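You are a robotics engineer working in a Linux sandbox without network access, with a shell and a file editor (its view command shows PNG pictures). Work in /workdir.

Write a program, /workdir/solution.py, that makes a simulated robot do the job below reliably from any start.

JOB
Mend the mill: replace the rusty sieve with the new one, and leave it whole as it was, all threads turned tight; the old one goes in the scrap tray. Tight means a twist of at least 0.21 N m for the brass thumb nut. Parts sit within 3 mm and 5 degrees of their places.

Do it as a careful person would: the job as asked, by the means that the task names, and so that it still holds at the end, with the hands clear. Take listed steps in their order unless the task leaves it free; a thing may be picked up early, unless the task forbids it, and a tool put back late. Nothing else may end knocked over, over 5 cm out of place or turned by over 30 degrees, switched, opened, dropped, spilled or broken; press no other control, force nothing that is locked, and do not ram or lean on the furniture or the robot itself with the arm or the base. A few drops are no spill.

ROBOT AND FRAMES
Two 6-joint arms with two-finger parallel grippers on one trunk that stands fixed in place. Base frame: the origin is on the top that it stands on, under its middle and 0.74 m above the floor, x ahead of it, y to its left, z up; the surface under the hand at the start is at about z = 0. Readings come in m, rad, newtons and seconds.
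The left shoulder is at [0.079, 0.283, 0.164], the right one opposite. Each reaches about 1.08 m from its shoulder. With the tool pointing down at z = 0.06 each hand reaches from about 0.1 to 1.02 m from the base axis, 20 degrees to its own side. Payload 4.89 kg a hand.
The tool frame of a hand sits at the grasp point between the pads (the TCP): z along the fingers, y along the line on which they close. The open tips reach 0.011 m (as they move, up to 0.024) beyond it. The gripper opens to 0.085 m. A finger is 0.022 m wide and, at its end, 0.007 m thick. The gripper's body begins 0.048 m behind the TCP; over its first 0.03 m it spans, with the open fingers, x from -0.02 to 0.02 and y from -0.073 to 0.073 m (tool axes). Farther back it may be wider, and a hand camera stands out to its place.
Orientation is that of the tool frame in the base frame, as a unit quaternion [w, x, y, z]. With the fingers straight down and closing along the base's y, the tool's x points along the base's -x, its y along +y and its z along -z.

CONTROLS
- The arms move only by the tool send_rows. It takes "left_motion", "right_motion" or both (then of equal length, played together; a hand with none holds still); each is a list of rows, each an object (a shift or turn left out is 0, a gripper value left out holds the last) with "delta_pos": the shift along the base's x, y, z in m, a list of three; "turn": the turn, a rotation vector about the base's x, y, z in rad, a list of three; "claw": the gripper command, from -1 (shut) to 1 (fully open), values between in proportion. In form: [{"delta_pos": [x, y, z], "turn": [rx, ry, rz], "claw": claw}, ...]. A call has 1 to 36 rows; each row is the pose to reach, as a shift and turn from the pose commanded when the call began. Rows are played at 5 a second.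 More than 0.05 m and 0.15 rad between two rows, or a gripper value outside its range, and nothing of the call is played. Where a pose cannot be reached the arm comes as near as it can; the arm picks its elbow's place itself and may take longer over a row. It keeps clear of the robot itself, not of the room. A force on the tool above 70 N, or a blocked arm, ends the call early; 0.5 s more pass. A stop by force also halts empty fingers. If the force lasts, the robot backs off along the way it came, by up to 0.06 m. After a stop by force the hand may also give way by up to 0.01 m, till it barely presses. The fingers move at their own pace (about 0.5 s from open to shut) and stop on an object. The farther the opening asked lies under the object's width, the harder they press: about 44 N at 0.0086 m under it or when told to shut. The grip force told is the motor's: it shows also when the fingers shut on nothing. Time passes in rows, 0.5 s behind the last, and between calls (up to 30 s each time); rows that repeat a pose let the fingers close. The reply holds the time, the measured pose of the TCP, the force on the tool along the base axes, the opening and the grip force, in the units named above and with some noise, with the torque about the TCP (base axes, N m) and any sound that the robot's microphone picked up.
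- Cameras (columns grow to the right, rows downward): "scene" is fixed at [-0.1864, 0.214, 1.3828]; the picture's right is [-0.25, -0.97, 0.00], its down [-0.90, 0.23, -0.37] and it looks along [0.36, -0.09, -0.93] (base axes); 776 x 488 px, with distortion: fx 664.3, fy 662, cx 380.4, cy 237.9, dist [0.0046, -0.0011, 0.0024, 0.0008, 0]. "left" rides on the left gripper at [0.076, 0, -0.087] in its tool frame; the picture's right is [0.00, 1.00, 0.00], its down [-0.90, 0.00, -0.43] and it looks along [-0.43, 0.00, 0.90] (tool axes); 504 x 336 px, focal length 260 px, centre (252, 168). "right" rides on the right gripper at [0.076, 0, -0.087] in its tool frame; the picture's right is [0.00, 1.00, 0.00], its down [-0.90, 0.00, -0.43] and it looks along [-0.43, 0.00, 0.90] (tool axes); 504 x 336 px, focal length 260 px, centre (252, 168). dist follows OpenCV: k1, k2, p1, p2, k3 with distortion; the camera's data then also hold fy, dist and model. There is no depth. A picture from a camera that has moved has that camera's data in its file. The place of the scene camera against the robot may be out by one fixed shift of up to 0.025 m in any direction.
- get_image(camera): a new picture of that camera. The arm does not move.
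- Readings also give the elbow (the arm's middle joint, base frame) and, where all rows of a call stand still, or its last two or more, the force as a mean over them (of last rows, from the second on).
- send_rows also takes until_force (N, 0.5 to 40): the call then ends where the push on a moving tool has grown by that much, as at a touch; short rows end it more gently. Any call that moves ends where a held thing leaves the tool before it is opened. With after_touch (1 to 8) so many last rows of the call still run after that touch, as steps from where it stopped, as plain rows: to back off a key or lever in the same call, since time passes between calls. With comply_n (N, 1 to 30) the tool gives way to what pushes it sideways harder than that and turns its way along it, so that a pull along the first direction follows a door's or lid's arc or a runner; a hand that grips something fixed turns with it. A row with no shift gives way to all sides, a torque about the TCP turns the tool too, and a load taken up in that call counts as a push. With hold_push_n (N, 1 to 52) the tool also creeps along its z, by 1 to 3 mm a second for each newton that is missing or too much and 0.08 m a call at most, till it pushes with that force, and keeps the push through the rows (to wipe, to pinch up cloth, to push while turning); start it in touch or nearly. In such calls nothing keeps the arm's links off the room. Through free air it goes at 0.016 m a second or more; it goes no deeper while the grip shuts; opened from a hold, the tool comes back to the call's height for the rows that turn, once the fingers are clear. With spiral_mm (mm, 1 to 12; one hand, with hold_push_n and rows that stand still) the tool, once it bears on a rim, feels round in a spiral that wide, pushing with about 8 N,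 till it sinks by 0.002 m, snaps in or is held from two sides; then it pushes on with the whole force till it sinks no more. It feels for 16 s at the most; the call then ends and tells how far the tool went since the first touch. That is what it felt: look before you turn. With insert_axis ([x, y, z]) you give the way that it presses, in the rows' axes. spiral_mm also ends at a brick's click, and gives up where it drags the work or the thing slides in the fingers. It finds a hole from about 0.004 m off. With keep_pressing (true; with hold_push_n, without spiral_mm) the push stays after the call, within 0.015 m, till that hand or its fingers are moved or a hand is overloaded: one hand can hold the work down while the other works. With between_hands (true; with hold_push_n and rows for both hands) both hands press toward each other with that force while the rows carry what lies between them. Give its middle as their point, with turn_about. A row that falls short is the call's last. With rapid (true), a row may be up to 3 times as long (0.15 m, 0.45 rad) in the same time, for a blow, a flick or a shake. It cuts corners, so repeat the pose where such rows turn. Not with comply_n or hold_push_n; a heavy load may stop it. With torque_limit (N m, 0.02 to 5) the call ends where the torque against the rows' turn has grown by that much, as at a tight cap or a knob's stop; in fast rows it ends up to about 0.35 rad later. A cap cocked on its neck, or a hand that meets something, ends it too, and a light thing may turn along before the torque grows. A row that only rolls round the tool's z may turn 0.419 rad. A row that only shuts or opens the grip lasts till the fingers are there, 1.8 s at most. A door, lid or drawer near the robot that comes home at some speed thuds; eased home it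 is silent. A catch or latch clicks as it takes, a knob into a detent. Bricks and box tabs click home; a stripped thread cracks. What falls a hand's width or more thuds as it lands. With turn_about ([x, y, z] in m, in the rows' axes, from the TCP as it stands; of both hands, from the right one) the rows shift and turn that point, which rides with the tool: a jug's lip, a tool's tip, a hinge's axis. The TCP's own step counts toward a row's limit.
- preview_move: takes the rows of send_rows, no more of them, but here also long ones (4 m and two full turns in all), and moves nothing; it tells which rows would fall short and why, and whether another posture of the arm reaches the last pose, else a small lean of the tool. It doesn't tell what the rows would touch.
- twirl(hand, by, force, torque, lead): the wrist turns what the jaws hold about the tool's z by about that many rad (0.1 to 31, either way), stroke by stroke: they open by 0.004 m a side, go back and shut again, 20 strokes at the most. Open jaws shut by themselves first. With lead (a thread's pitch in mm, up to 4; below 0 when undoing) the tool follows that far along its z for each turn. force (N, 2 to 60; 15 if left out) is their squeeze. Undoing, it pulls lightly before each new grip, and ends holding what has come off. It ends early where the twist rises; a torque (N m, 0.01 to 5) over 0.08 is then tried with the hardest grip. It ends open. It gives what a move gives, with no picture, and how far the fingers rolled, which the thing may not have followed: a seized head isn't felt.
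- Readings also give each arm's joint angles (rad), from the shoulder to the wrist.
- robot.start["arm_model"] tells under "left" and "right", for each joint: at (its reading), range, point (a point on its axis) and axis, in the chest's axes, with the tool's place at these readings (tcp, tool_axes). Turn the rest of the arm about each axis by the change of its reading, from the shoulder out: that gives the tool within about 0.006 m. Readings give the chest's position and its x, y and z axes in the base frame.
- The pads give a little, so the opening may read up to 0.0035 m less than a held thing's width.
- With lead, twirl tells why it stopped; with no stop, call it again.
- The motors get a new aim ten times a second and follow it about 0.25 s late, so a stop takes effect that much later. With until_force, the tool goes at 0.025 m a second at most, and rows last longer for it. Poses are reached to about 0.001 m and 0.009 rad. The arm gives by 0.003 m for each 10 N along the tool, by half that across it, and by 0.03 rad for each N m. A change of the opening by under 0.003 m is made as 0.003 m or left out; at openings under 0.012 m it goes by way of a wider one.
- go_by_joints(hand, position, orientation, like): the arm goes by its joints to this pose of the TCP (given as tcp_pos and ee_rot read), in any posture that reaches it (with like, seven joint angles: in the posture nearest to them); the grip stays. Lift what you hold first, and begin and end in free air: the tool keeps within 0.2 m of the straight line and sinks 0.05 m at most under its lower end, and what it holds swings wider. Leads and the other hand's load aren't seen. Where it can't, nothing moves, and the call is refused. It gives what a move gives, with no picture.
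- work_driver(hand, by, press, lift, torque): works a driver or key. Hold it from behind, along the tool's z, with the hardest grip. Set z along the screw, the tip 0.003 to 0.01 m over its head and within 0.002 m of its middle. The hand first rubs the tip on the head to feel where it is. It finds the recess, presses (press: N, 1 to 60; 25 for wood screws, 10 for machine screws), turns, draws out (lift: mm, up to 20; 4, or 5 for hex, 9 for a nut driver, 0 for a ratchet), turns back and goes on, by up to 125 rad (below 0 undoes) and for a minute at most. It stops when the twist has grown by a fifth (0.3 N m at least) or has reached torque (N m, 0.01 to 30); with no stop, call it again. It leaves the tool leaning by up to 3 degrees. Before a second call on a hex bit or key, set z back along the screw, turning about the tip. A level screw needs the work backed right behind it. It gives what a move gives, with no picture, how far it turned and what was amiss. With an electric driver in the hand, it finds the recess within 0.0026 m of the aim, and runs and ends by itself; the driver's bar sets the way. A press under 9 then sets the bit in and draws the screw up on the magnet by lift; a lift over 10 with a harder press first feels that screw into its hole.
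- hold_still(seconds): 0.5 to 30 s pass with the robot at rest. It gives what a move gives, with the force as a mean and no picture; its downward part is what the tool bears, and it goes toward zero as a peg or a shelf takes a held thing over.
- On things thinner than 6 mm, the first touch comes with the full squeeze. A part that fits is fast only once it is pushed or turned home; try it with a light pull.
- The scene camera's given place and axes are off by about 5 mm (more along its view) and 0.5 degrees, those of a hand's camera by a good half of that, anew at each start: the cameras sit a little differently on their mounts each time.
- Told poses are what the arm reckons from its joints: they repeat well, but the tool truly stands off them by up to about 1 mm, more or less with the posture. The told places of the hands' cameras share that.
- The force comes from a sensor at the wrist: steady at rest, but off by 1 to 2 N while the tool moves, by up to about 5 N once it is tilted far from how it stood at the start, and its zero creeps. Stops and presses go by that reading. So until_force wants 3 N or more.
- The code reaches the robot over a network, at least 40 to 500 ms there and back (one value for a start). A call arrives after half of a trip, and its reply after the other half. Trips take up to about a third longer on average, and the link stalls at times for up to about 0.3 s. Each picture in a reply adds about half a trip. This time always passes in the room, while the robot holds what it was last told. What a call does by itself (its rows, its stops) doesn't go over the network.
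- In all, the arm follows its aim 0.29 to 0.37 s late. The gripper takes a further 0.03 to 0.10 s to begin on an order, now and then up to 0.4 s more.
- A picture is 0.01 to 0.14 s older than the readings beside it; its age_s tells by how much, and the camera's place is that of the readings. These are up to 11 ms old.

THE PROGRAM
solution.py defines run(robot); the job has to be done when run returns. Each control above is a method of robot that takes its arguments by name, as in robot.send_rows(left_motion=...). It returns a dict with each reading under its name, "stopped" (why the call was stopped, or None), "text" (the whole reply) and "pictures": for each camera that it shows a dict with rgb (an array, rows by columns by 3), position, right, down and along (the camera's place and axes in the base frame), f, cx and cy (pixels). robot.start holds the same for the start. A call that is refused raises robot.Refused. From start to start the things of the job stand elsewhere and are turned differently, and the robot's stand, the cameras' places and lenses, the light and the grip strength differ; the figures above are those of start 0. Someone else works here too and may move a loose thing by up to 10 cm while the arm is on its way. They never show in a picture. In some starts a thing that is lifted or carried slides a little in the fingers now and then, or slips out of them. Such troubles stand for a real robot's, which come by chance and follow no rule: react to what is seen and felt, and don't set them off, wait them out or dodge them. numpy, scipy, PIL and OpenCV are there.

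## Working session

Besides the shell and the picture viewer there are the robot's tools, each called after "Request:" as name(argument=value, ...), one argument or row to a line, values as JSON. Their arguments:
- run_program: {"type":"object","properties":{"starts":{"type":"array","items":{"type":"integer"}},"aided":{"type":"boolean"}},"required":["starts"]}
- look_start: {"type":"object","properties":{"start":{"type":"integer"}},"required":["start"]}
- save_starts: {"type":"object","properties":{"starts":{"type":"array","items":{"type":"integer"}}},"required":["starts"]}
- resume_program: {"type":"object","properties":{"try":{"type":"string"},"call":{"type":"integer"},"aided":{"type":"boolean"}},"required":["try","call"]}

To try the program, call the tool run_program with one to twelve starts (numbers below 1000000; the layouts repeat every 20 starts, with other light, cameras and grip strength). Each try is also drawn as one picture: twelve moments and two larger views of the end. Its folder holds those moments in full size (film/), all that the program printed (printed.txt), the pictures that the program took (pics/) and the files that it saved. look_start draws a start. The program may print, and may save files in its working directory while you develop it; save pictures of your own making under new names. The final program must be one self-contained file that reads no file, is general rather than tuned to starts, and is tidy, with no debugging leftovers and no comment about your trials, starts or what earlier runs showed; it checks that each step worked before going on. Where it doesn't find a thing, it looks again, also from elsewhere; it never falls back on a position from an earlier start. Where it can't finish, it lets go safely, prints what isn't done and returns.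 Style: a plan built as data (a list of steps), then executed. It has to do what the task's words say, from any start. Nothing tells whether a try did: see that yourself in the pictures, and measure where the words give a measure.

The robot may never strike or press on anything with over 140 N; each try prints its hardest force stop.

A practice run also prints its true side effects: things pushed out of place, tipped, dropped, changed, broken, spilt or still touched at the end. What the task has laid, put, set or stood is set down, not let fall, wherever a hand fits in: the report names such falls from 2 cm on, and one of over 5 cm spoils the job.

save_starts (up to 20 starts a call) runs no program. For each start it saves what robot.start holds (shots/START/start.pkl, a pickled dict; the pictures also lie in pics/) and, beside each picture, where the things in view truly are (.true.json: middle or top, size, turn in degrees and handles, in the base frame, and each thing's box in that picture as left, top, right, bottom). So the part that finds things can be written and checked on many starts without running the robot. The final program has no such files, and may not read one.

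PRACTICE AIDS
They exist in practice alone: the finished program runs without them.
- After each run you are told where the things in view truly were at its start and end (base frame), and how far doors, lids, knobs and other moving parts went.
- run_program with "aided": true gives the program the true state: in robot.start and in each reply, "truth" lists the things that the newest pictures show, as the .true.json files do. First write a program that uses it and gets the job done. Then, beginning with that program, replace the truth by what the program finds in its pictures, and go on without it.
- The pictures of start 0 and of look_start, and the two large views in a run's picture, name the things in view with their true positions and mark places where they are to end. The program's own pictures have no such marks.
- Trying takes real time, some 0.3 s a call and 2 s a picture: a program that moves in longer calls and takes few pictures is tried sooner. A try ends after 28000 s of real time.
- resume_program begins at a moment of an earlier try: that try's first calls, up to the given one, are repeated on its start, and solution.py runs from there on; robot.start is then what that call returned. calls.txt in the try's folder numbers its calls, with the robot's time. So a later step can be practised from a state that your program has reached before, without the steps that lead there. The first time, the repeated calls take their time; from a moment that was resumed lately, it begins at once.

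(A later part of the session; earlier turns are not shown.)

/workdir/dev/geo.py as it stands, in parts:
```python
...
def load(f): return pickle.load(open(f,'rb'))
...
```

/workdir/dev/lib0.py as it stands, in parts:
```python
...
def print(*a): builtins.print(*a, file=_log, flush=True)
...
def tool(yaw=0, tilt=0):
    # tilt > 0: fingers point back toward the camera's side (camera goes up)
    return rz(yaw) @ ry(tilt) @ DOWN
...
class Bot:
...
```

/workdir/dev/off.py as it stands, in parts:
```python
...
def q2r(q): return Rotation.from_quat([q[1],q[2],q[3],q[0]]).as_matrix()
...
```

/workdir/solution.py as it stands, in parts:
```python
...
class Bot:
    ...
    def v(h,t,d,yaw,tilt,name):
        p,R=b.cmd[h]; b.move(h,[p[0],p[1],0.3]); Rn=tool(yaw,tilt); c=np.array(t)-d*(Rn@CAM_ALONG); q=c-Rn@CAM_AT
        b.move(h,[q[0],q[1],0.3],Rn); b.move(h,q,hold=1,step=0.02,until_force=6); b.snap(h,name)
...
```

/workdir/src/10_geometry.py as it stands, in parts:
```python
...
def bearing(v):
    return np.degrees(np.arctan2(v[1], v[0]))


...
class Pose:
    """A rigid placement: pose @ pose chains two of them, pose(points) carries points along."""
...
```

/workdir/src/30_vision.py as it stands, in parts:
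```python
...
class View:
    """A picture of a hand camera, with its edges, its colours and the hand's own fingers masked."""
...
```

```bash
cd /workdir; ls runs/013_start5 | grep png | tr '\n' ' '; cat dev/mont.py; cd runs/013_start5; python3 ../../dev/mont.py ../../v/m.png 3 1.0 01_overview_r.png 02_calib_r.png 03_calib_r.png 06_overview_l.png 11_handle_l.png 12_over_nut_r.png; cat /tmp/t7.py | head -60
```

```text
01_overview_r.png 02_calib_r.png 03_calib_r.png 04_calib_r.png 05_calib_r.png 06_overview_l.png 07_calib_l.png 08_calib_l.png 09_calib_l.png 10_calib_l.png 11_handle_l.png 12_over_nut_r.png 13_pre_nut_r.png 14_off_nut_r.png 15_lift_bra_r.png 16_carried_bra_r.png 17_set_bra_r.png 18_left_bra_r.png 19_over_mil_r.png 20_near_mil_r.png 21_pre_mil_r.png 22_grip_mil_r.png 23_lift_mil_r.png 24_carried_mil_r.png 25_set_mil_r.png 26_left_mil_r.png 27_over_rus_r.png 28_near_rus_r.png 29_pre_rus_r.png 30_grip_rus_r.png 31_lift_rus_r.png 32_carried_rus_r.png 33_set_rus_r.png 34_left_rus_r.png 35_post_l.png 36_over_new_l.png 37_near_new_l.png 38_pre_new_l.png 39_grip_new_l.png 40_lift_new_l.png 41_carried_new_l.png 42_aim_new_l.png 43_seat_new_l.png 44_done_new_l.png 45_over_mil_r.png 46_near_mil_r.png 47_pre_mil_r.png 48_grip_mil_r.png 49_lift_mil_r.png 50_carried_mil_r.png 51_aim_mil_r.png 52_seat_mil_r.png 53_done_crank_r.png 54_handle_l.png 55_over_bra_r.png 56_near_bra_r.png 57_pre_bra_r.png 58_grip_bra_r.png 59_lift_bra_r.png 60_carried_bra_r.png 61_aim_bra_r.png 62_seat_bra_r.png 63_done_nut_r.png 64_end_s.png film.png import sys
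from PIL import Image, ImageDraw
# usage: mont.py out cols scale files...
out, cols, sc = sys.argv[1], int(sys.argv[2]), float(sys.argv[3])
fs = sys.argv[4:]
ims = []
for f in fs:
    crop = None
    if '@' in f:
        f, c = f.split('@'); crop = tuple(map(int, c.split(',')))
    i = Image.open(f).convert('RGB')
    if crop: i = i.crop(crop)
    i = i.resize((int(i.width * sc), int(i.height * sc)), Image.LANCZOS)
    ImageDraw.Draw(i).text((3, 3), '/'.join(f.split('/')[-3:]), fill=(255, 255, 0))
    ims.append(i)
w = max(i.width for i in ims); h = max(i.height for i in ims)
rows = (len(ims) + cols - 1) // cols
M = Image.new('RGB', (w * cols, h * rows))
for k, i in enumerate(ims): M.paste(i, ((k % cols) * w, (k // cols) * h))
M.save(out)
import sys; sys.path.insert(0,'dev')
from off import *
from collections import defaultdict
res=defaultdict(list); ims=[]
for R in RUNS:
    if R.endswith(('start3','start6','start8','start2')): continue
    G={}
    for f in sorted(glob.glob(R+'/*_[lr].pkl')):
        tag=os.path.basename(f)[3:-6]
        if not tag.startswith(('grip_','lift_','carried_','aim_')): continue
        n={'nut':'brass thumb nut','bra':'brass thumb nut','mil':'mill crank','ank':'mill crank','rus':'rusty sieve','new':'new sieve'}[tag[-3:]]
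        v=cview(f); s=NAMES[n]
        if tag.startswith('grip'):
            P=truepose(v.T[n])+v.off
            zs={NUT:[0.012,0.138],CRANK:[0.012,0.054],OLD_SIEVE:[0.016,0.048],NEW_SIEVE:[0.012,0.048]}[s]; z=min(zs,key=lambda z:abs(z-P.p[2])); P=P.at_height(z)
            m=search(s,[v],[P],[0.004,0.004,0],[.003,.003,0,0,0,0.05*(s is CRANK)]); G[n]=v.tool.inverse@m.pose
            res['0grip y',n].append([0,G[n]([0,0,0.084 if s is CRANK else 0.02])[1]*1000,0,0,0,0,m.edges])
        if n not in G: continue
        P=v.tool@G[n]; c=np.array([0,0,{CRANK:0.075,NUT:0.012}.get(s,0.015)])
        v.mill=None
        m=search(s,[v],[P],[0.0,0.0,0.009],[.001,.001,.004,.03,.03,0.05*(s is CRANK)])
        e=(m.pose(c)-P(c))@turn(UP,v.tool.yaw)*1000; r=Rotation.from_matrix(m.pose.r@P.r.T).as_rotvec(degrees=True)@turn(UP,v.tool.yaw)
        res[tag[:4],n].append([*e,*r,m.edges])
        if abs(e[2])>2 or abs(r[:2]).max()>3: print(f[-35:],e,r,round(m.edges,2),v.T.get(n,{}).get('centre'),v.tool.p)
        if R.endswith('start13') and tag.startswith(('grip','aim')): ims.append(draw(v,[(s,m.pose)],2,(m.pose([0,0,0.06 if s is CRANK else 0.01]),100)))
for k,a in sorted(res.items()):
    a=np.array(a); print(k,len(a),'mean',a[:,:6].mean(0),'sd',a[:,:6].std(0),'edges',np.percentile(a[:,6],[0,50]))
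sheet('v/m1.png',ims,4)
```

View /workdir/v/m.png

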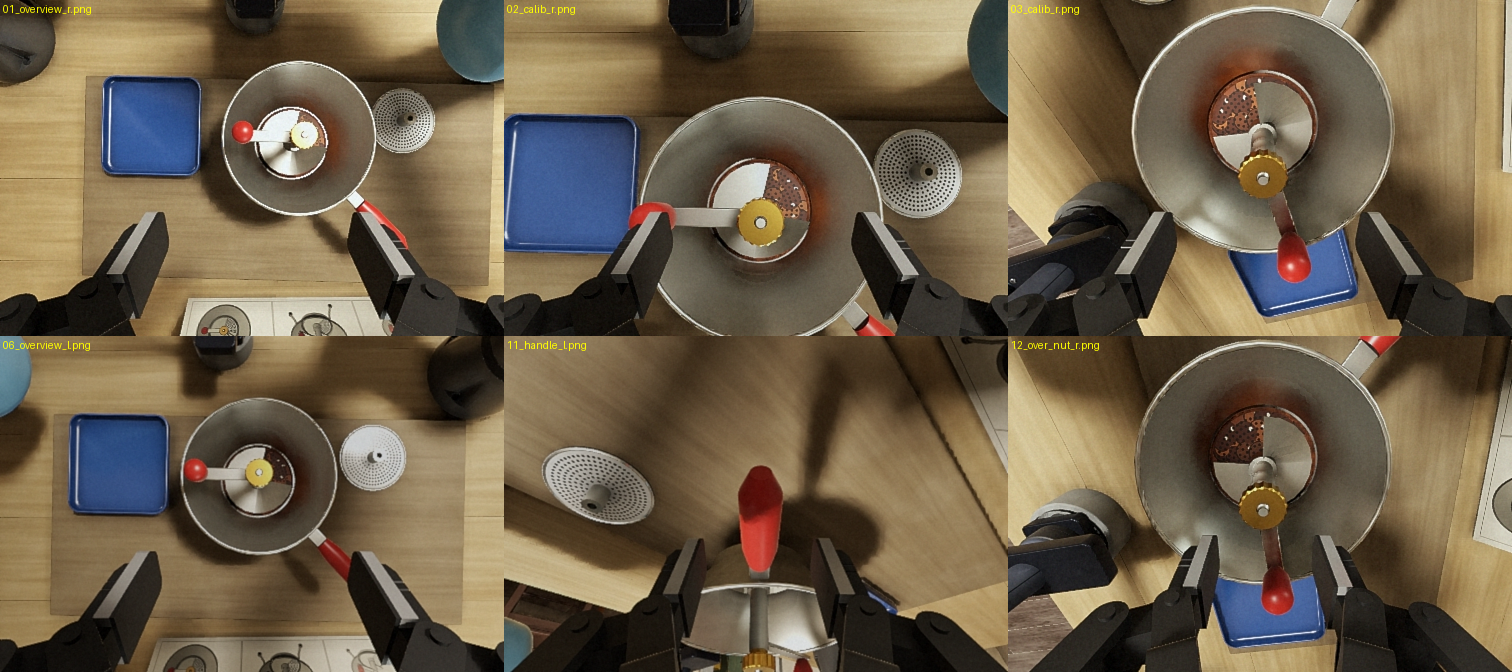

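```bash
cd /workdir; cat > dev/e22.py <<'EOF'
def run(robot):
    b=Bot(robot)
    print(json.dumps(robot.start['arm_model'])[:2500])
    print({k:(v if k!='rgb' else v.shape) for k,v in robot.start['pictures']['right'].items()})
    p0,R0=b.cmd['right']
    def pv(ps):
        rows=[{'delta_pos':(np.array(p)-p0).tolist(),'turn':Rot.from_matrix(R@R0.T).as_rotvec().tolist()} for p,R in ps]
        import time; t=time.time()
        try:
            r=robot.preview_move(right_motion=rows); print({k:v for k,v in r.items() if k not in('pictures','truth')},time.time()-t)
        except robot.Refused as e: print('REFUSED',e)
    pv([([0.27,0,0.25],tool(0,30)),([0.27,0,0.08],tool(0,30))])
    pv([([0.27,0,0.25],tool(0,0)),([0.27,0,0.25],tool(-90,0)),([0.27,0,0.25],tool(-170,0))])
    pv([([0.27,0,0.25],tool(0,0)),([0.27,0,0.25],tool(90,0)),([0.27,0,0.25],tool(170,0)),([0.27,0,0.25],tool(210,0))])
    pv([([0.27,0,0.25],tool(0,0)),([0.2,-0.2,0.1],tool(0,-60))])
    pv([([0.27,0,0.25],tool(0,0)),([0.4,-0.2,0.05],tool(0,-65))])
    pv([([0.27,0,0.25],tool(0,0)),([0.4,-0.2,0.05],tool(0,65))])
    pv([([0.27,0,0.25],tool(0,0)),([0.4,0.35,0.05],tool(0,0))])
    pv([([0.27,0,0.25],tool(0,0)),([1.4,0.35,0.05],tool(0,0))])
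EOF
cat dev/lib0.py dev/e22.py > solution.py
python3 - <<'EOF'
import pickle,glob,numpy as np
from scipy.spatial.transform import Rotation as R
for f in sorted(glob.glob('/workdir/shots/*/start.pkl'),key=lambda s:int(s.split('/')[-2]))[:24:3]:
    s=pickle.load(open(f,'rb'))
    for h in ('left',):
        p=s['pictures'][h]; q=s[h+'_ee_rot']; M=R.from_quat([q[1],q[2],q[3],q[0]]).as_matrix()
        print(f.split('/')[-2],[k for k in p if k not in('rgb','position','right','down','along')],p['f'],p['cx'],np.round((np.array(p['position'])-s[h+'_tcp_pos'])@M,4),np.round(np.array(p['along'])@M,3),s['chest position'],s['arm_model'][h]['joints'][0] if 'joints' in s['arm_model'][h] else '')
EOF
ls shots
```

```text
0 ['f', 'cx', 'cy', 'age_s'] 260.4 252.0 [ 0.0756  0.0003 -0.087 ] [-0.43  -0.001  0.903] [0.0001, -0.0002, 0.1641] 
3 ['f', 'cx', 'cy', 'age_s'] 260.4 252.0 [ 0.076   0.0012 -0.087 ] [-0.43  -0.     0.903] [0.0001, 0.0001, 0.1642] 
6 ['f', 'cx', 'cy', 'age_s'] 260.4 252.0 [ 0.0774 -0.0007 -0.0873] [-0.431  0.001  0.902] [0.0001, 0.0, 0.164] 
9 ['f', 'cx', 'cy', 'age_s'] 260.4 252.0 [ 0.0761 -0.001  -0.0864] [-0.429 -0.001  0.903] [-0.0, 0.0002, 0.1642] 
12 ['f', 'cx', 'cy', 'age_s'] 260.4 252.0 [ 0.0756  0.0011 -0.0868] [-0.43  -0.001  0.903] [0.0, 0.0001, 0.164] 
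15 ['f', 'cx', 'cy', 'age_s'] 260.4 252.0 [ 0.0758 -0.0008 -0.087 ] [-0.432 -0.001  0.902] [0.0001, 0.0001, 0.1639] 
18 ['f', 'cx', 'cy', 'age_s'] 260.4 252.0 [ 0.0768 -0.0009 -0.0872] [-0.431 -0.001  0.902] [0.0002, -0.0, 0.1638] 
0
1
10
11
12
13
14
15
16
17
18
19
2
3
4
5
6
7
8
9
```

Request:
run_program(
  starts=[1],
  aided=true,
)

```text
start 1: the program ran to its end; ended at 4 s after 8 calls; force stops 0; side effects: none; picture: runs/016_start1/film.png
truly, at the start (base frame, m): vegetable mill bowl middle [0.259, 0.058, 0.085], turned -90.0 degrees; new sieve middle [0.19, 0.224, 0.024], turned -90.0 degrees; mill crank middle [0.235, 0.017, 0.114], turned -90.0 degrees; brass thumb nut middle [0.235, 0.034, 0.146], turned -90.0 degrees; rusty sieve middle [0.235, 0.034, 0.06], turned -90.0 degrees; scrap top [0.21, -0.191, 0.016], turned -90.0 degrees; leaflet middle [0.601, 0.077, 0.133], turned -92.0 degrees; cheese mill middle [0.835, -0.288, 0.245], turned 90.0 degrees
truly, at the end (base frame, m): vegetable mill bowl middle [0.259, 0.058, 0.085], turned -90.0 degrees; new sieve middle [0.19, 0.224, 0.024], turned -90.0 degrees; mill crank middle [0.235, 0.017, 0.114], turned -90.0 degrees; brass thumb nut middle [0.235, 0.034, 0.146], turned -90.0 degrees; rusty sieve middle [0.235, 0.034, 0.06], turned -90.0 degrees; scrap top [0.21, -0.191, 0.016], turned -90.0 degrees; leaflet middle [0.601, 0.077, 0.133], turned -92.0 degrees; cheese mill middle [0.835, -0.288, 0.245], turned 90.0 degrees
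```

```bash
cd /workdir; cut -c1-1500 runs/016_start1/log.txt; ls runs/015_start1 runs/016_start1 | head -50; ls pics | head; ls v | tr '\n' ' '
```

```text
{"left": {"at": [0.0548, -0.11222, 0.00017, 1.65056, 1.53903, 1.5708, 0.05323], "range": [[-2.96706, 2.96706], [-1.65806, 1.95477], [0.0, 0.0], [0.03491, 2.86234], [-1.15192, 4.76475], [-2.96706, 2.96706], [-3.05433, 3.05433]], "point": [[0.06, 0.42, 0.0], [0.0524, 0.2822, 0.0], [0.0524, 0.2822, 0.0], [0.0121, 0.4156, 0.4224], [0.4033, 0.3941, 0.4351], [0.3963, 0.2673, 0.4351], [0.4963, 0.2618, 0.3352]], "axis": [[0.0, 0.0, -1.0], [0.0548, 0.9985, 0.0], [0.0, 0.0, 0.0], [0.0548, 0.9985, 0.0], [-0.0548, -0.9985, 0.0], [0.9985, -0.0548, 0.0007], [-0.0007, 0.0001, 1.0]], "slides": [false, false, false, false, false, false, false], "tcp": [0.4963, 0.2618, 0.1931], "tool_axes": [[-1.0, 0.0016, -0.0007], [0.0016, 1.0, -0.0001], [0.0007, -0.0001, -1.0]]}, "right": {"at": [0.35692, -0.03491, 0.0, 1.4748, 1.44025, 1.57045, 0.35797], "range": [[-2.96706, 2.96706], [-1.65806, 1.95477], [0.0, 0.0], [0.03491, 2.86234], [-1.15192, 4.76475], [-2.96706, 2.96706], [-3.05433, 3.05433]], "point": [[0.06, -0.42, 0.0], [0.0118, -0.2907, 0.0], [0.0118, -0.2907, 0.0], [0.0437, -0.4186, 0.4248], [0.4078, -0.2829, 0.4759], [0.3635, -0.1639, 0.4759], [0.4572, -0.1289, 0.376]], "axis": [[0.0, 0.0, 1.0], [-0.3493, 0.937, 0.0], [0.0, 0.0, 0.0], [-0.3493, 0.937, 0.0], [0.3493, -0.937, 0.0], [-0.937, -0.3493, -0.0003], [0.0002, 0.0004, -1.0]], "slides": [false, false, false, false, false, false, false], "tcp": [0.4572, -0.1288, 0.2339], "tool_axes": [[-1.0, 0.0012, -0.0002], [0.0012, 1.0, 0.0004], [0.0002,
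{'position': array([ 0.3803, -0.1295,  0.4848]), 'right': array([0.0011, 1.    , 0.0023]), 'down': array([ 0.9028, -0.0019,  0.43  ]), 'along': array([ 0.43  ,  0.0016, -0.9028]), 'f': 260.4, 'cx': 252.0, 'cy': 168.0, 'age_s': 0.031, 'rgb': (336, 504, 3)}
{'stopped': None, 'text': 'every row is in reach', 'every row is in reach': ''} 0.25760626792907715
{'stopped': None, 'text': 'right hand would fall short: row 3 (row 3: joint 6 at its end (1 is at the shoulder); short by 0.002 m and 0.716 rad; another posture of the arm reaches the last pose)', 'right hand would fall short': 'row 3 (row 3: joint 6 at its end (1 is at the shoulder); short by 0.002 m and 0.716 rad; another posture of the arm reaches the last pose)'} 0.33228397369384766
{'stopped': None, 'text': 'right hand would fall short: row 4 (row 4: joint 6 at its end (1 is at the shoulder); short by 0.001 m and 0.367 rad; another posture of the arm reaches the last pose)', 'right hand would fall short': 'row 4 (row 4: joint 6 at its end (1 is at the shoulder); short by 0.001 m and 0.367 rad; another posture of the arm reaches the last pose)'} 0.390671968460083
{'stopped': None, 'text': "right hand would fall short: row 2 (row 2: the arm would meet the robot's body; short by 0.046 m and 0.192 rad; another posture of the arm reaches the last pose)", 'right hand would fall short': "row 2 (row 2: the arm would meet the robot's body; short by 0.046 m and 0.192 rad; another posture of the arm reaches the last pose)"} 0.3308432102203369
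{'stopped': None, 'text': 'every row is in reach', 'every row is in reach': ''} 0.3033006191253662
{'stopped': None, 'text': 'every row is in reach', 'every row is in reach': ''} 0.3071770668029785
{'stopped': None, 'text': 'every row is in reach', 'every row is in reach': ''} 0.31244945526123047
{'stopped': None, 'text': 'right hand would fall short: row 2 (row 2: joint 3 at its end (1 is at the shoulder); short by 0.693 m and 0.0 rad; no clear posture reaches the last pose from here)', 'right hand would fall short': 'row 2 (row 2: joint 3 at its end (1 is at the shoulder); short by 0.693 m and 0.0 rad; no clear posture reaches the last pose from here)'} 0.3786191940307617
runs/015_start1:
calls.txt
cr_a.pkl
cr_a.png
cr_b.pkl
cr_b.png
cr_c.pkl
cr_c.png
cr_d.pkl
cr_d.png
cr_e.pkl
cr_e.png
cr_top.pkl
cr_top.png
film
film.png
log.txt
mill_a.pkl
mill_a.png
mill_b.pkl
mill_b.png
nut_a.pkl
nut_a.png
pics
printed.txt
solution.py
sv_a.pkl
sv_a.png

runs/016_start1:
calls.txt
film
film.png
log.txt
pics
printed.txt
solution.py
a.png b.png m.png m1.png m2.png m3.png mills.png scenes0.png scenes12.png scenes16.png scenes4.png scenes8.png 
```

```bash
cd /workdir; python3 dev/mont.py v/m.png 3 1.0 runs/015_start1/{mill_a,mill_b,cr_a,cr_c,nut_a,sv_a}.png; python3 - <<'EOF'
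import json,glob
t=json.load(open(glob.glob('/workdir/shots/1/pics/*scene*.true.json')[0]))
for x in (t if isinstance(t,list) else t['things']): print(x)
EOF
```

```text
{'name': 'vegetable mill bowl', 'centre': [0.259, 0.058, 0.085], 'size': [0.248, 0.248, 0.146], 'yaw': -90.0, 'tilt': 0, 'foot_top_z': [0.012, 0.158], 'box': [264, 179, 481, 310]}
{'name': 'new sieve', 'centre': [0.19, 0.224, 0.024], 'size': [0.108, 0.108, 0.024], 'yaw': -90.0, 'tilt': 0, 'foot_top_z': [0.012, 0.036], 'box': [365, 359, 454, 435]}
{'name': 'mill crank', 'centre': [0.235, 0.017, 0.114], 'size': [0.13, 0.098, 0.12], 'yaw': -90.0, 'tilt': 0, 'foot_top_z': [0.054, 0.174], 'box': [369, 158, 440, 271]}
{'name': 'brass thumb nut', 'centre': [0.235, 0.034, 0.146], 'size': [0.032, 0.032, 0.017], 'yaw': -90.0, 'tilt': 0, 'foot_top_z': [0.138, 0.155], 'box': [394, 196, 419, 217]}
{'name': 'rusty sieve', 'centre': [0.235, 0.034, 0.06], 'size': [0.108, 0.108, 0.024], 'yaw': -90.0, 'tilt': 0, 'foot_top_z': [0.048, 0.072], 'box': [366, 240, 443, 276]}
{'name': 'scrap', 'top': [0.21, -0.191, 0.016], 'size': [0.154, 0.154], 'yaw': -90.0}
{'name': 'leaflet', 'centre': [0.601, 0.077, 0.133], 'size': [0.42, 0.193, 0.265], 'yaw': -92.0, 'tilt': 0, 'foot_top_z': [0.0, 0.265], 'box': [-20, 33, 268, 396]}
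{'name': 'cheese mill', 'centre': [0.835, -0.288, 0.245], 'size': [0.194, 0.15, 0.269], 'yaw': 90.0, 'tilt': 0, 'foot_top_z': [0.11, 0.379], 'box': [99, 4, 172, 54]}
```

View /workdir/v/m.png

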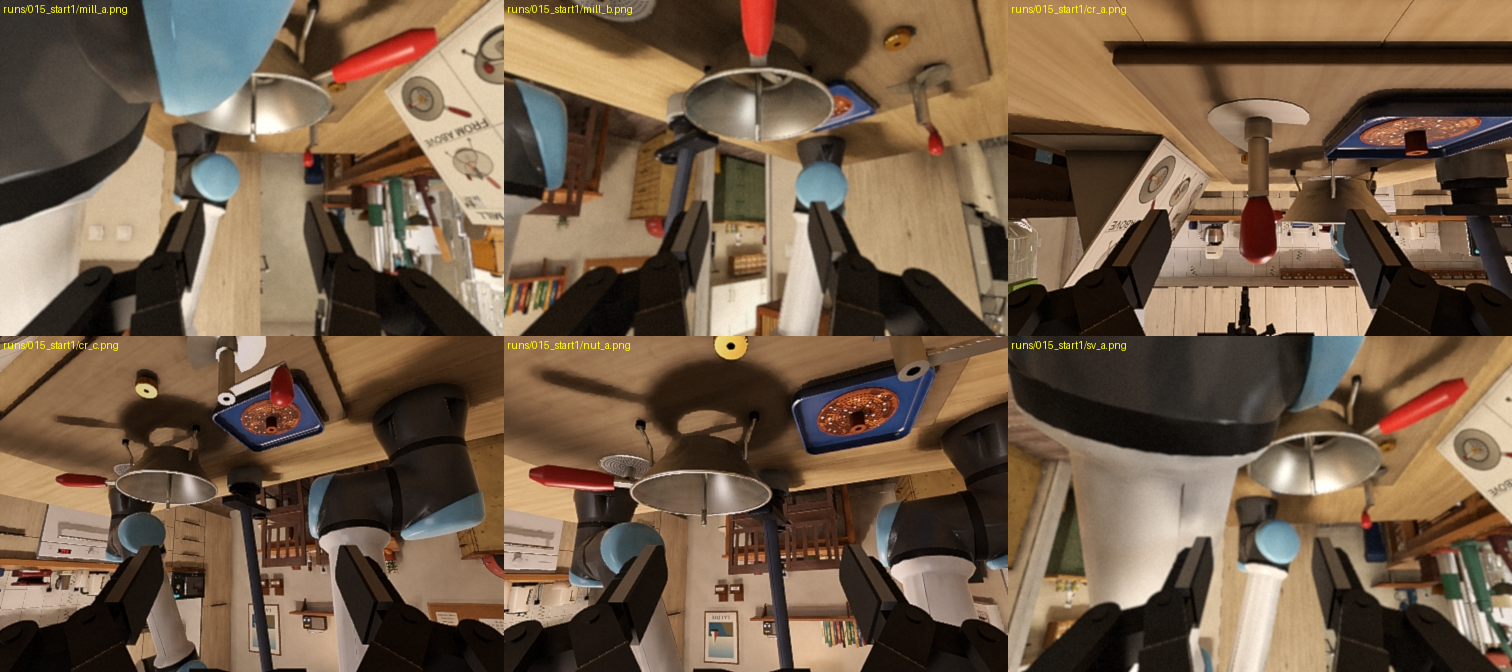

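```bash
cd /workdir; cat > /tmp/t8.py <<'EOF'
import sys; sys.path.insert(0,'dev')
from off import *
import json
def back(v,u,z):
    c=v.camera; d=c.r@np.r_[(np.array(u)-v.centre)/v.focal,1]; return c.p+d*(z-c.p[2])/d[2]
def lv(f,h):
    p=pickle.load(open(f,'rb')); L=p['last']
    return View(p,Pose(L[h+'_tcp_pos'],q2r(L[h+'_ee_rot'])),L[h+'_width'],np.zeros(6))
v=lv('runs/015_start1/nut_a.pkl','right')
for u in ((143,71),(250,80)):
    q=back(v,u,0.016)-[0.235,0.034,0]; print(np.hypot(*q[:2]),bearing(q))
for s in range(20):
    T={}
    for f in glob.glob(f'/workdir/shots/{s}/pics/*.true.json'):
        t=json.load(open(f)); T.update({x['name']:x for x in (t if isinstance(t,list) else t['things'])})
    if 'brass thumb nut' not in T: print(s,list(T)); continue
    m=np.array(T['brass thumb nut']['centre'])
    print(s,m[:2]*1000,T['vegetable mill bowl']['yaw'],[(k[:6],np.round((np.array(x.get('centre',x.get('top')))-m)[:2]*1000).tolist(),x['yaw']) for k,x in T.items() if k not in('brass thumb nut','vegetable mill bowl','mill crank','rusty sieve')])
EOF
python3 /tmp/t8.py
```

```text
0.09534442859545958 21.56247022901844
0.08897144360025683 -77.7711755085706Traceback (most recent call last):
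  File "/tmp/t8.py", line 18, in <module>
    print(s,m[:2]*1000,T['vegetable mill bowl']['yaw'],[(k[:6],np.round((np.array(x.get('centre',x.get('top')))-m)[:2]*1000).tolist(),x['yaw']) for k,x in T.items() if k not in('brass thumb nut','vegetable mill bowl','mill crank','rusty sieve')])
                                                                                                                                      ~^^^^^^^
KeyError: 'yaw'
```

```bash
cd /workdir; sed -i "s/,x\['yaw'\]) for/,x.get('yaw')) for/" /tmp/t8.py; python3 /tmp/t8.py | cut -c1-330
```

```text
0.09534442859545958 21.56247022901844
0.08897144360025683 -77.7711755085706
0 [242.  18.] -87.0 [('new si', [-54.0, 187.0], -87.0), ('scrap', [-15.0, -226.0], -87.0), ('leafle', [367.0, 1.0], -89.0), ('cheese', [593.0, -306.0], 90.0), ('cheese', [593.0, -218.0], 90.0), ('spinne', [655.0, -8.0], None), ('nutcra', [565.0, -483.0], None), ('salad ', [645.0, -8.0], 90.0), ('spinne', [653.0, -8.0], None), ('
1 [235.  34.] -90.0 [('new si', [-45.0, 190.0], -90.0), ('scrap', [-25.0, -225.0], -90.0), ('leafle', [366.0, 43.0], -92.0), ('cheese', [600.0, -322.0], 90.0)]
2 [294.  -5.] -88.0 [('new si', [-52.0, 188.0], -88.0), ('scrap', [-17.0, -226.0], -88.0), ('leafle', [361.0, -15.0], -90.0), ('mill b', [60.0, 2.0], -88.0), ('cheese', [591.0, -333.0], 90.0)]
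3 [242.  62.] -91.0 [('new si', [-43.0, 190.0], -91.0), ('scrap', [-28.0, -225.0], -91.0), ('leafle', [357.0, -47.0], -89.0), ('cheese', [593.0, -262.0], 90.0), ('salad ', [645.0, -52.0], 90.0), ('spinne', [653.0, -52.0], None), ('cheese', [593.0, -350.0], 90.0), ('mill b', [60.0, -1.0], -91.0)]
4 [243.  37.] -89.0 [('new si', [-49.0, 189.0], -89.0), ('scrap', [-21.0, -225.0], -89.0), ('leafle', [351.0, 4.0], -91.0)]
5 [242.  56.] -91.0 [('new si', [-40.0, 191.0], -91.0), ('scrap', [-30.0, -224.0], -91.0), ('leafle', [357.0, 42.0], -89.0)]
6 [236.  12.] -92.0 [('new si', [-38.0, 191.0], -92.0), ('cheese', [599.0, -300.0], 90.0), ('cheese', [599.0, -212.0], 90.0), ('leafle', [378.0, 65.0], -90.0), ('nutcra', [571.0, -477.0], None), ('spinne', [661.0, -2.0], None), ('spinne', [659.0, 46.0], None), ('salad ', [651.0, -2.0], 90.0), ('mill b', [60.0, -2.0], -92.0), ('s
7 [286.  -4.] -88.0 [('new si', [-52.0, 188.0], -88.0), ('scrap', [-17.0, -226.0], -88.0), ('cheese', [599.0, -334.0], 90.0), ('cheese', [599.0, -246.0], 90.0), ('leafle', [367.0, 14.0], -91.0), ('nutcra', [571.0, -511.0], None), ('spinne', [661.0, -36.0], None), ('salad ', [651.0, -36.0], 90.0), ('spinne', [659.0, 11.0], None),
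8 [294.   3.] -87.0 [('new si', [-54.0, 188.0], -87.0), ('scrap', [-15.0, -225.0], -87.0), ('leafle', [373.0, -101.0], -90.0), ('scrap ', [-15.0, -225.0], -87.0), ('cheese', [591.0, -341.0], 90.0), ('mill b', [60.0, 3.0], -87.0)]
9 [287.  23.] -91.0 [('new si', [-42.0, 190.0], -91.0), ('scrap', [-29.0, -225.0], -91.0), ('leafle', [372.0, -146.0], -88.0), ('cheese', [598.0, -361.0], 90.0), ('cheese', [598.0, -273.0], 90.0), ('nutcra', [570.0, -538.0], None), ('spinne', [660.0, -63.0], None)]
10 [292. -11.] -88.0 [('new si', [-53.0, 188.0], -88.0), ('scrap', [-16.0, -226.0], -88.0), ('leafle', [374.0, -55.0], -90.0), ('mill b', [60.0, 2.0], -88.0), ('cheese', [593.0, -327.0], 90.0), ('spinne', [653.0, 18.0], None), ('scrap ', [-16.0, -226.0], -88.0)]
11 [287.  24.] -89.0 [('new si', [-46.0, 190.0], -89.0), ('scrap', [-23.0, -225.0], -89.0), ('leafle', [359.0, -48.0], -92.0), ('cheese', [598.0, -362.0], 90.0), ('cheese', [598.0, -274.0], 90.0)]
12 [286.   2.] -92.0 [('new si', [-37.0, 192.0], -92.0), ('scrap', [-34.0, -223.0], -92.0), ('leafle', [376.0, 5.0], -89.0), ('cheese', [599.0, -340.0], 90.0), ('scrap ', [-34.0, -223.0], -92.0), ('cheese', [599.0, -252.0], 90.0), ('mill b', [60.0, -2.0], -92.0)]
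13 [235.  25.] -90.0 [('new si', [-45.0, 190.0], -90.0), ('scrap', [-25.0, -225.0], -90.0), ('cheese', [607.0, -270.0], None), ('cheese', [600.0, -263.0], 90.0), ('leafle', [359.0, 61.0], -87.0), ('spinne', [660.0, 83.0], None), ('cheese', [600.0, -175.0], 90.0), ('nutcra', [572.0, -440.0], None), ('spinne', [662.0, 35.0], None)
14 [240.  39.] -92.0 [('new si', [-38.0, 192.0], -92.0), ('leafle', [361.0, -45.0], -90.0), ('cheese', [585.0, -339.0], None), ('cheese', [606.0, -339.0], None), ('cheese', [595.0, -239.0], 90.0), ('cheese', [595.0, -327.0], 90.0), ('salad ', [647.0, -29.0], 90.0), ('spinne', [655.0, -29.0], None), ('mill b', [60.0, -2.0], -92.0
15 [294.  25.] -88.0 [('new si', [-52.0, 188.0], -88.0), ('scrap', [-16.0, -226.0], -88.0), ('leafle', [363.0, -8.0], -88.0), ('cheese', [598.0, -370.0], None), ('cheese', [602.0, -375.0], None), ('cheese', [591.0, -363.0], 90.0), ('cheese', [591.0, -275.0], 90.0), ('scrap ', [-16.0, -226.0], -88.0), ('mill b', [60.0, 2.0], -88.
16 [240.  16.] -87.0 [('new si', [-55.0, 187.0], -87.0), ('cheese', [585.0, -316.0], None), ('cheese', [606.0, -316.0], None), ('cheese', [602.0, -311.0], None), ('cheese', [595.0, -304.0], 90.0), ('leafle', [365.0, 14.0], -90.0), ('nutcra', [567.0, -481.0], None), ('cheese', [595.0, -216.0], 90.0), ('spinne', [655.0, 42.0], Non
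17 [235.  30.] -90.0 [('new si', [-45.0, 190.0], -90.0), ('scrap', [-25.0, -225.0], -90.0), ('leafle', [347.0, -18.0], -89.0), ('cheese', [600.0, -318.0], 90.0), ('cheese', [600.0, -230.0], 90.0), ('spinne', [662.0, -20.0], None), ('spinne', [660.0, 28.0], None), ('salad ', [652.0, -20.0], 90.0), ('spinne', [660.0, -20.0], None)
18 [286.  12.] -88.0 [('new si', [-51.0, 188.0], -88.0), ('scrap', [-18.0, -226.0], -88.0), ('leafle', [359.0, -49.0], -90.0), ('cheese', [599.0, -350.0], 90.0), ('scrap ', [-18.0, -226.0], -88.0), ('mill b', [60.0, 2.0], -88.0)]
19 [236.  25.] -91.0 [('new si', [-43.0, 191.0], -91.0), ('scrap', [-27.0, -224.0], -91.0), ('leafle', [357.0, -43.0], -92.0), ('mill b', [60.0, 0.0], -91.0), ('spinne', [661.0, -15.0], None)]
```

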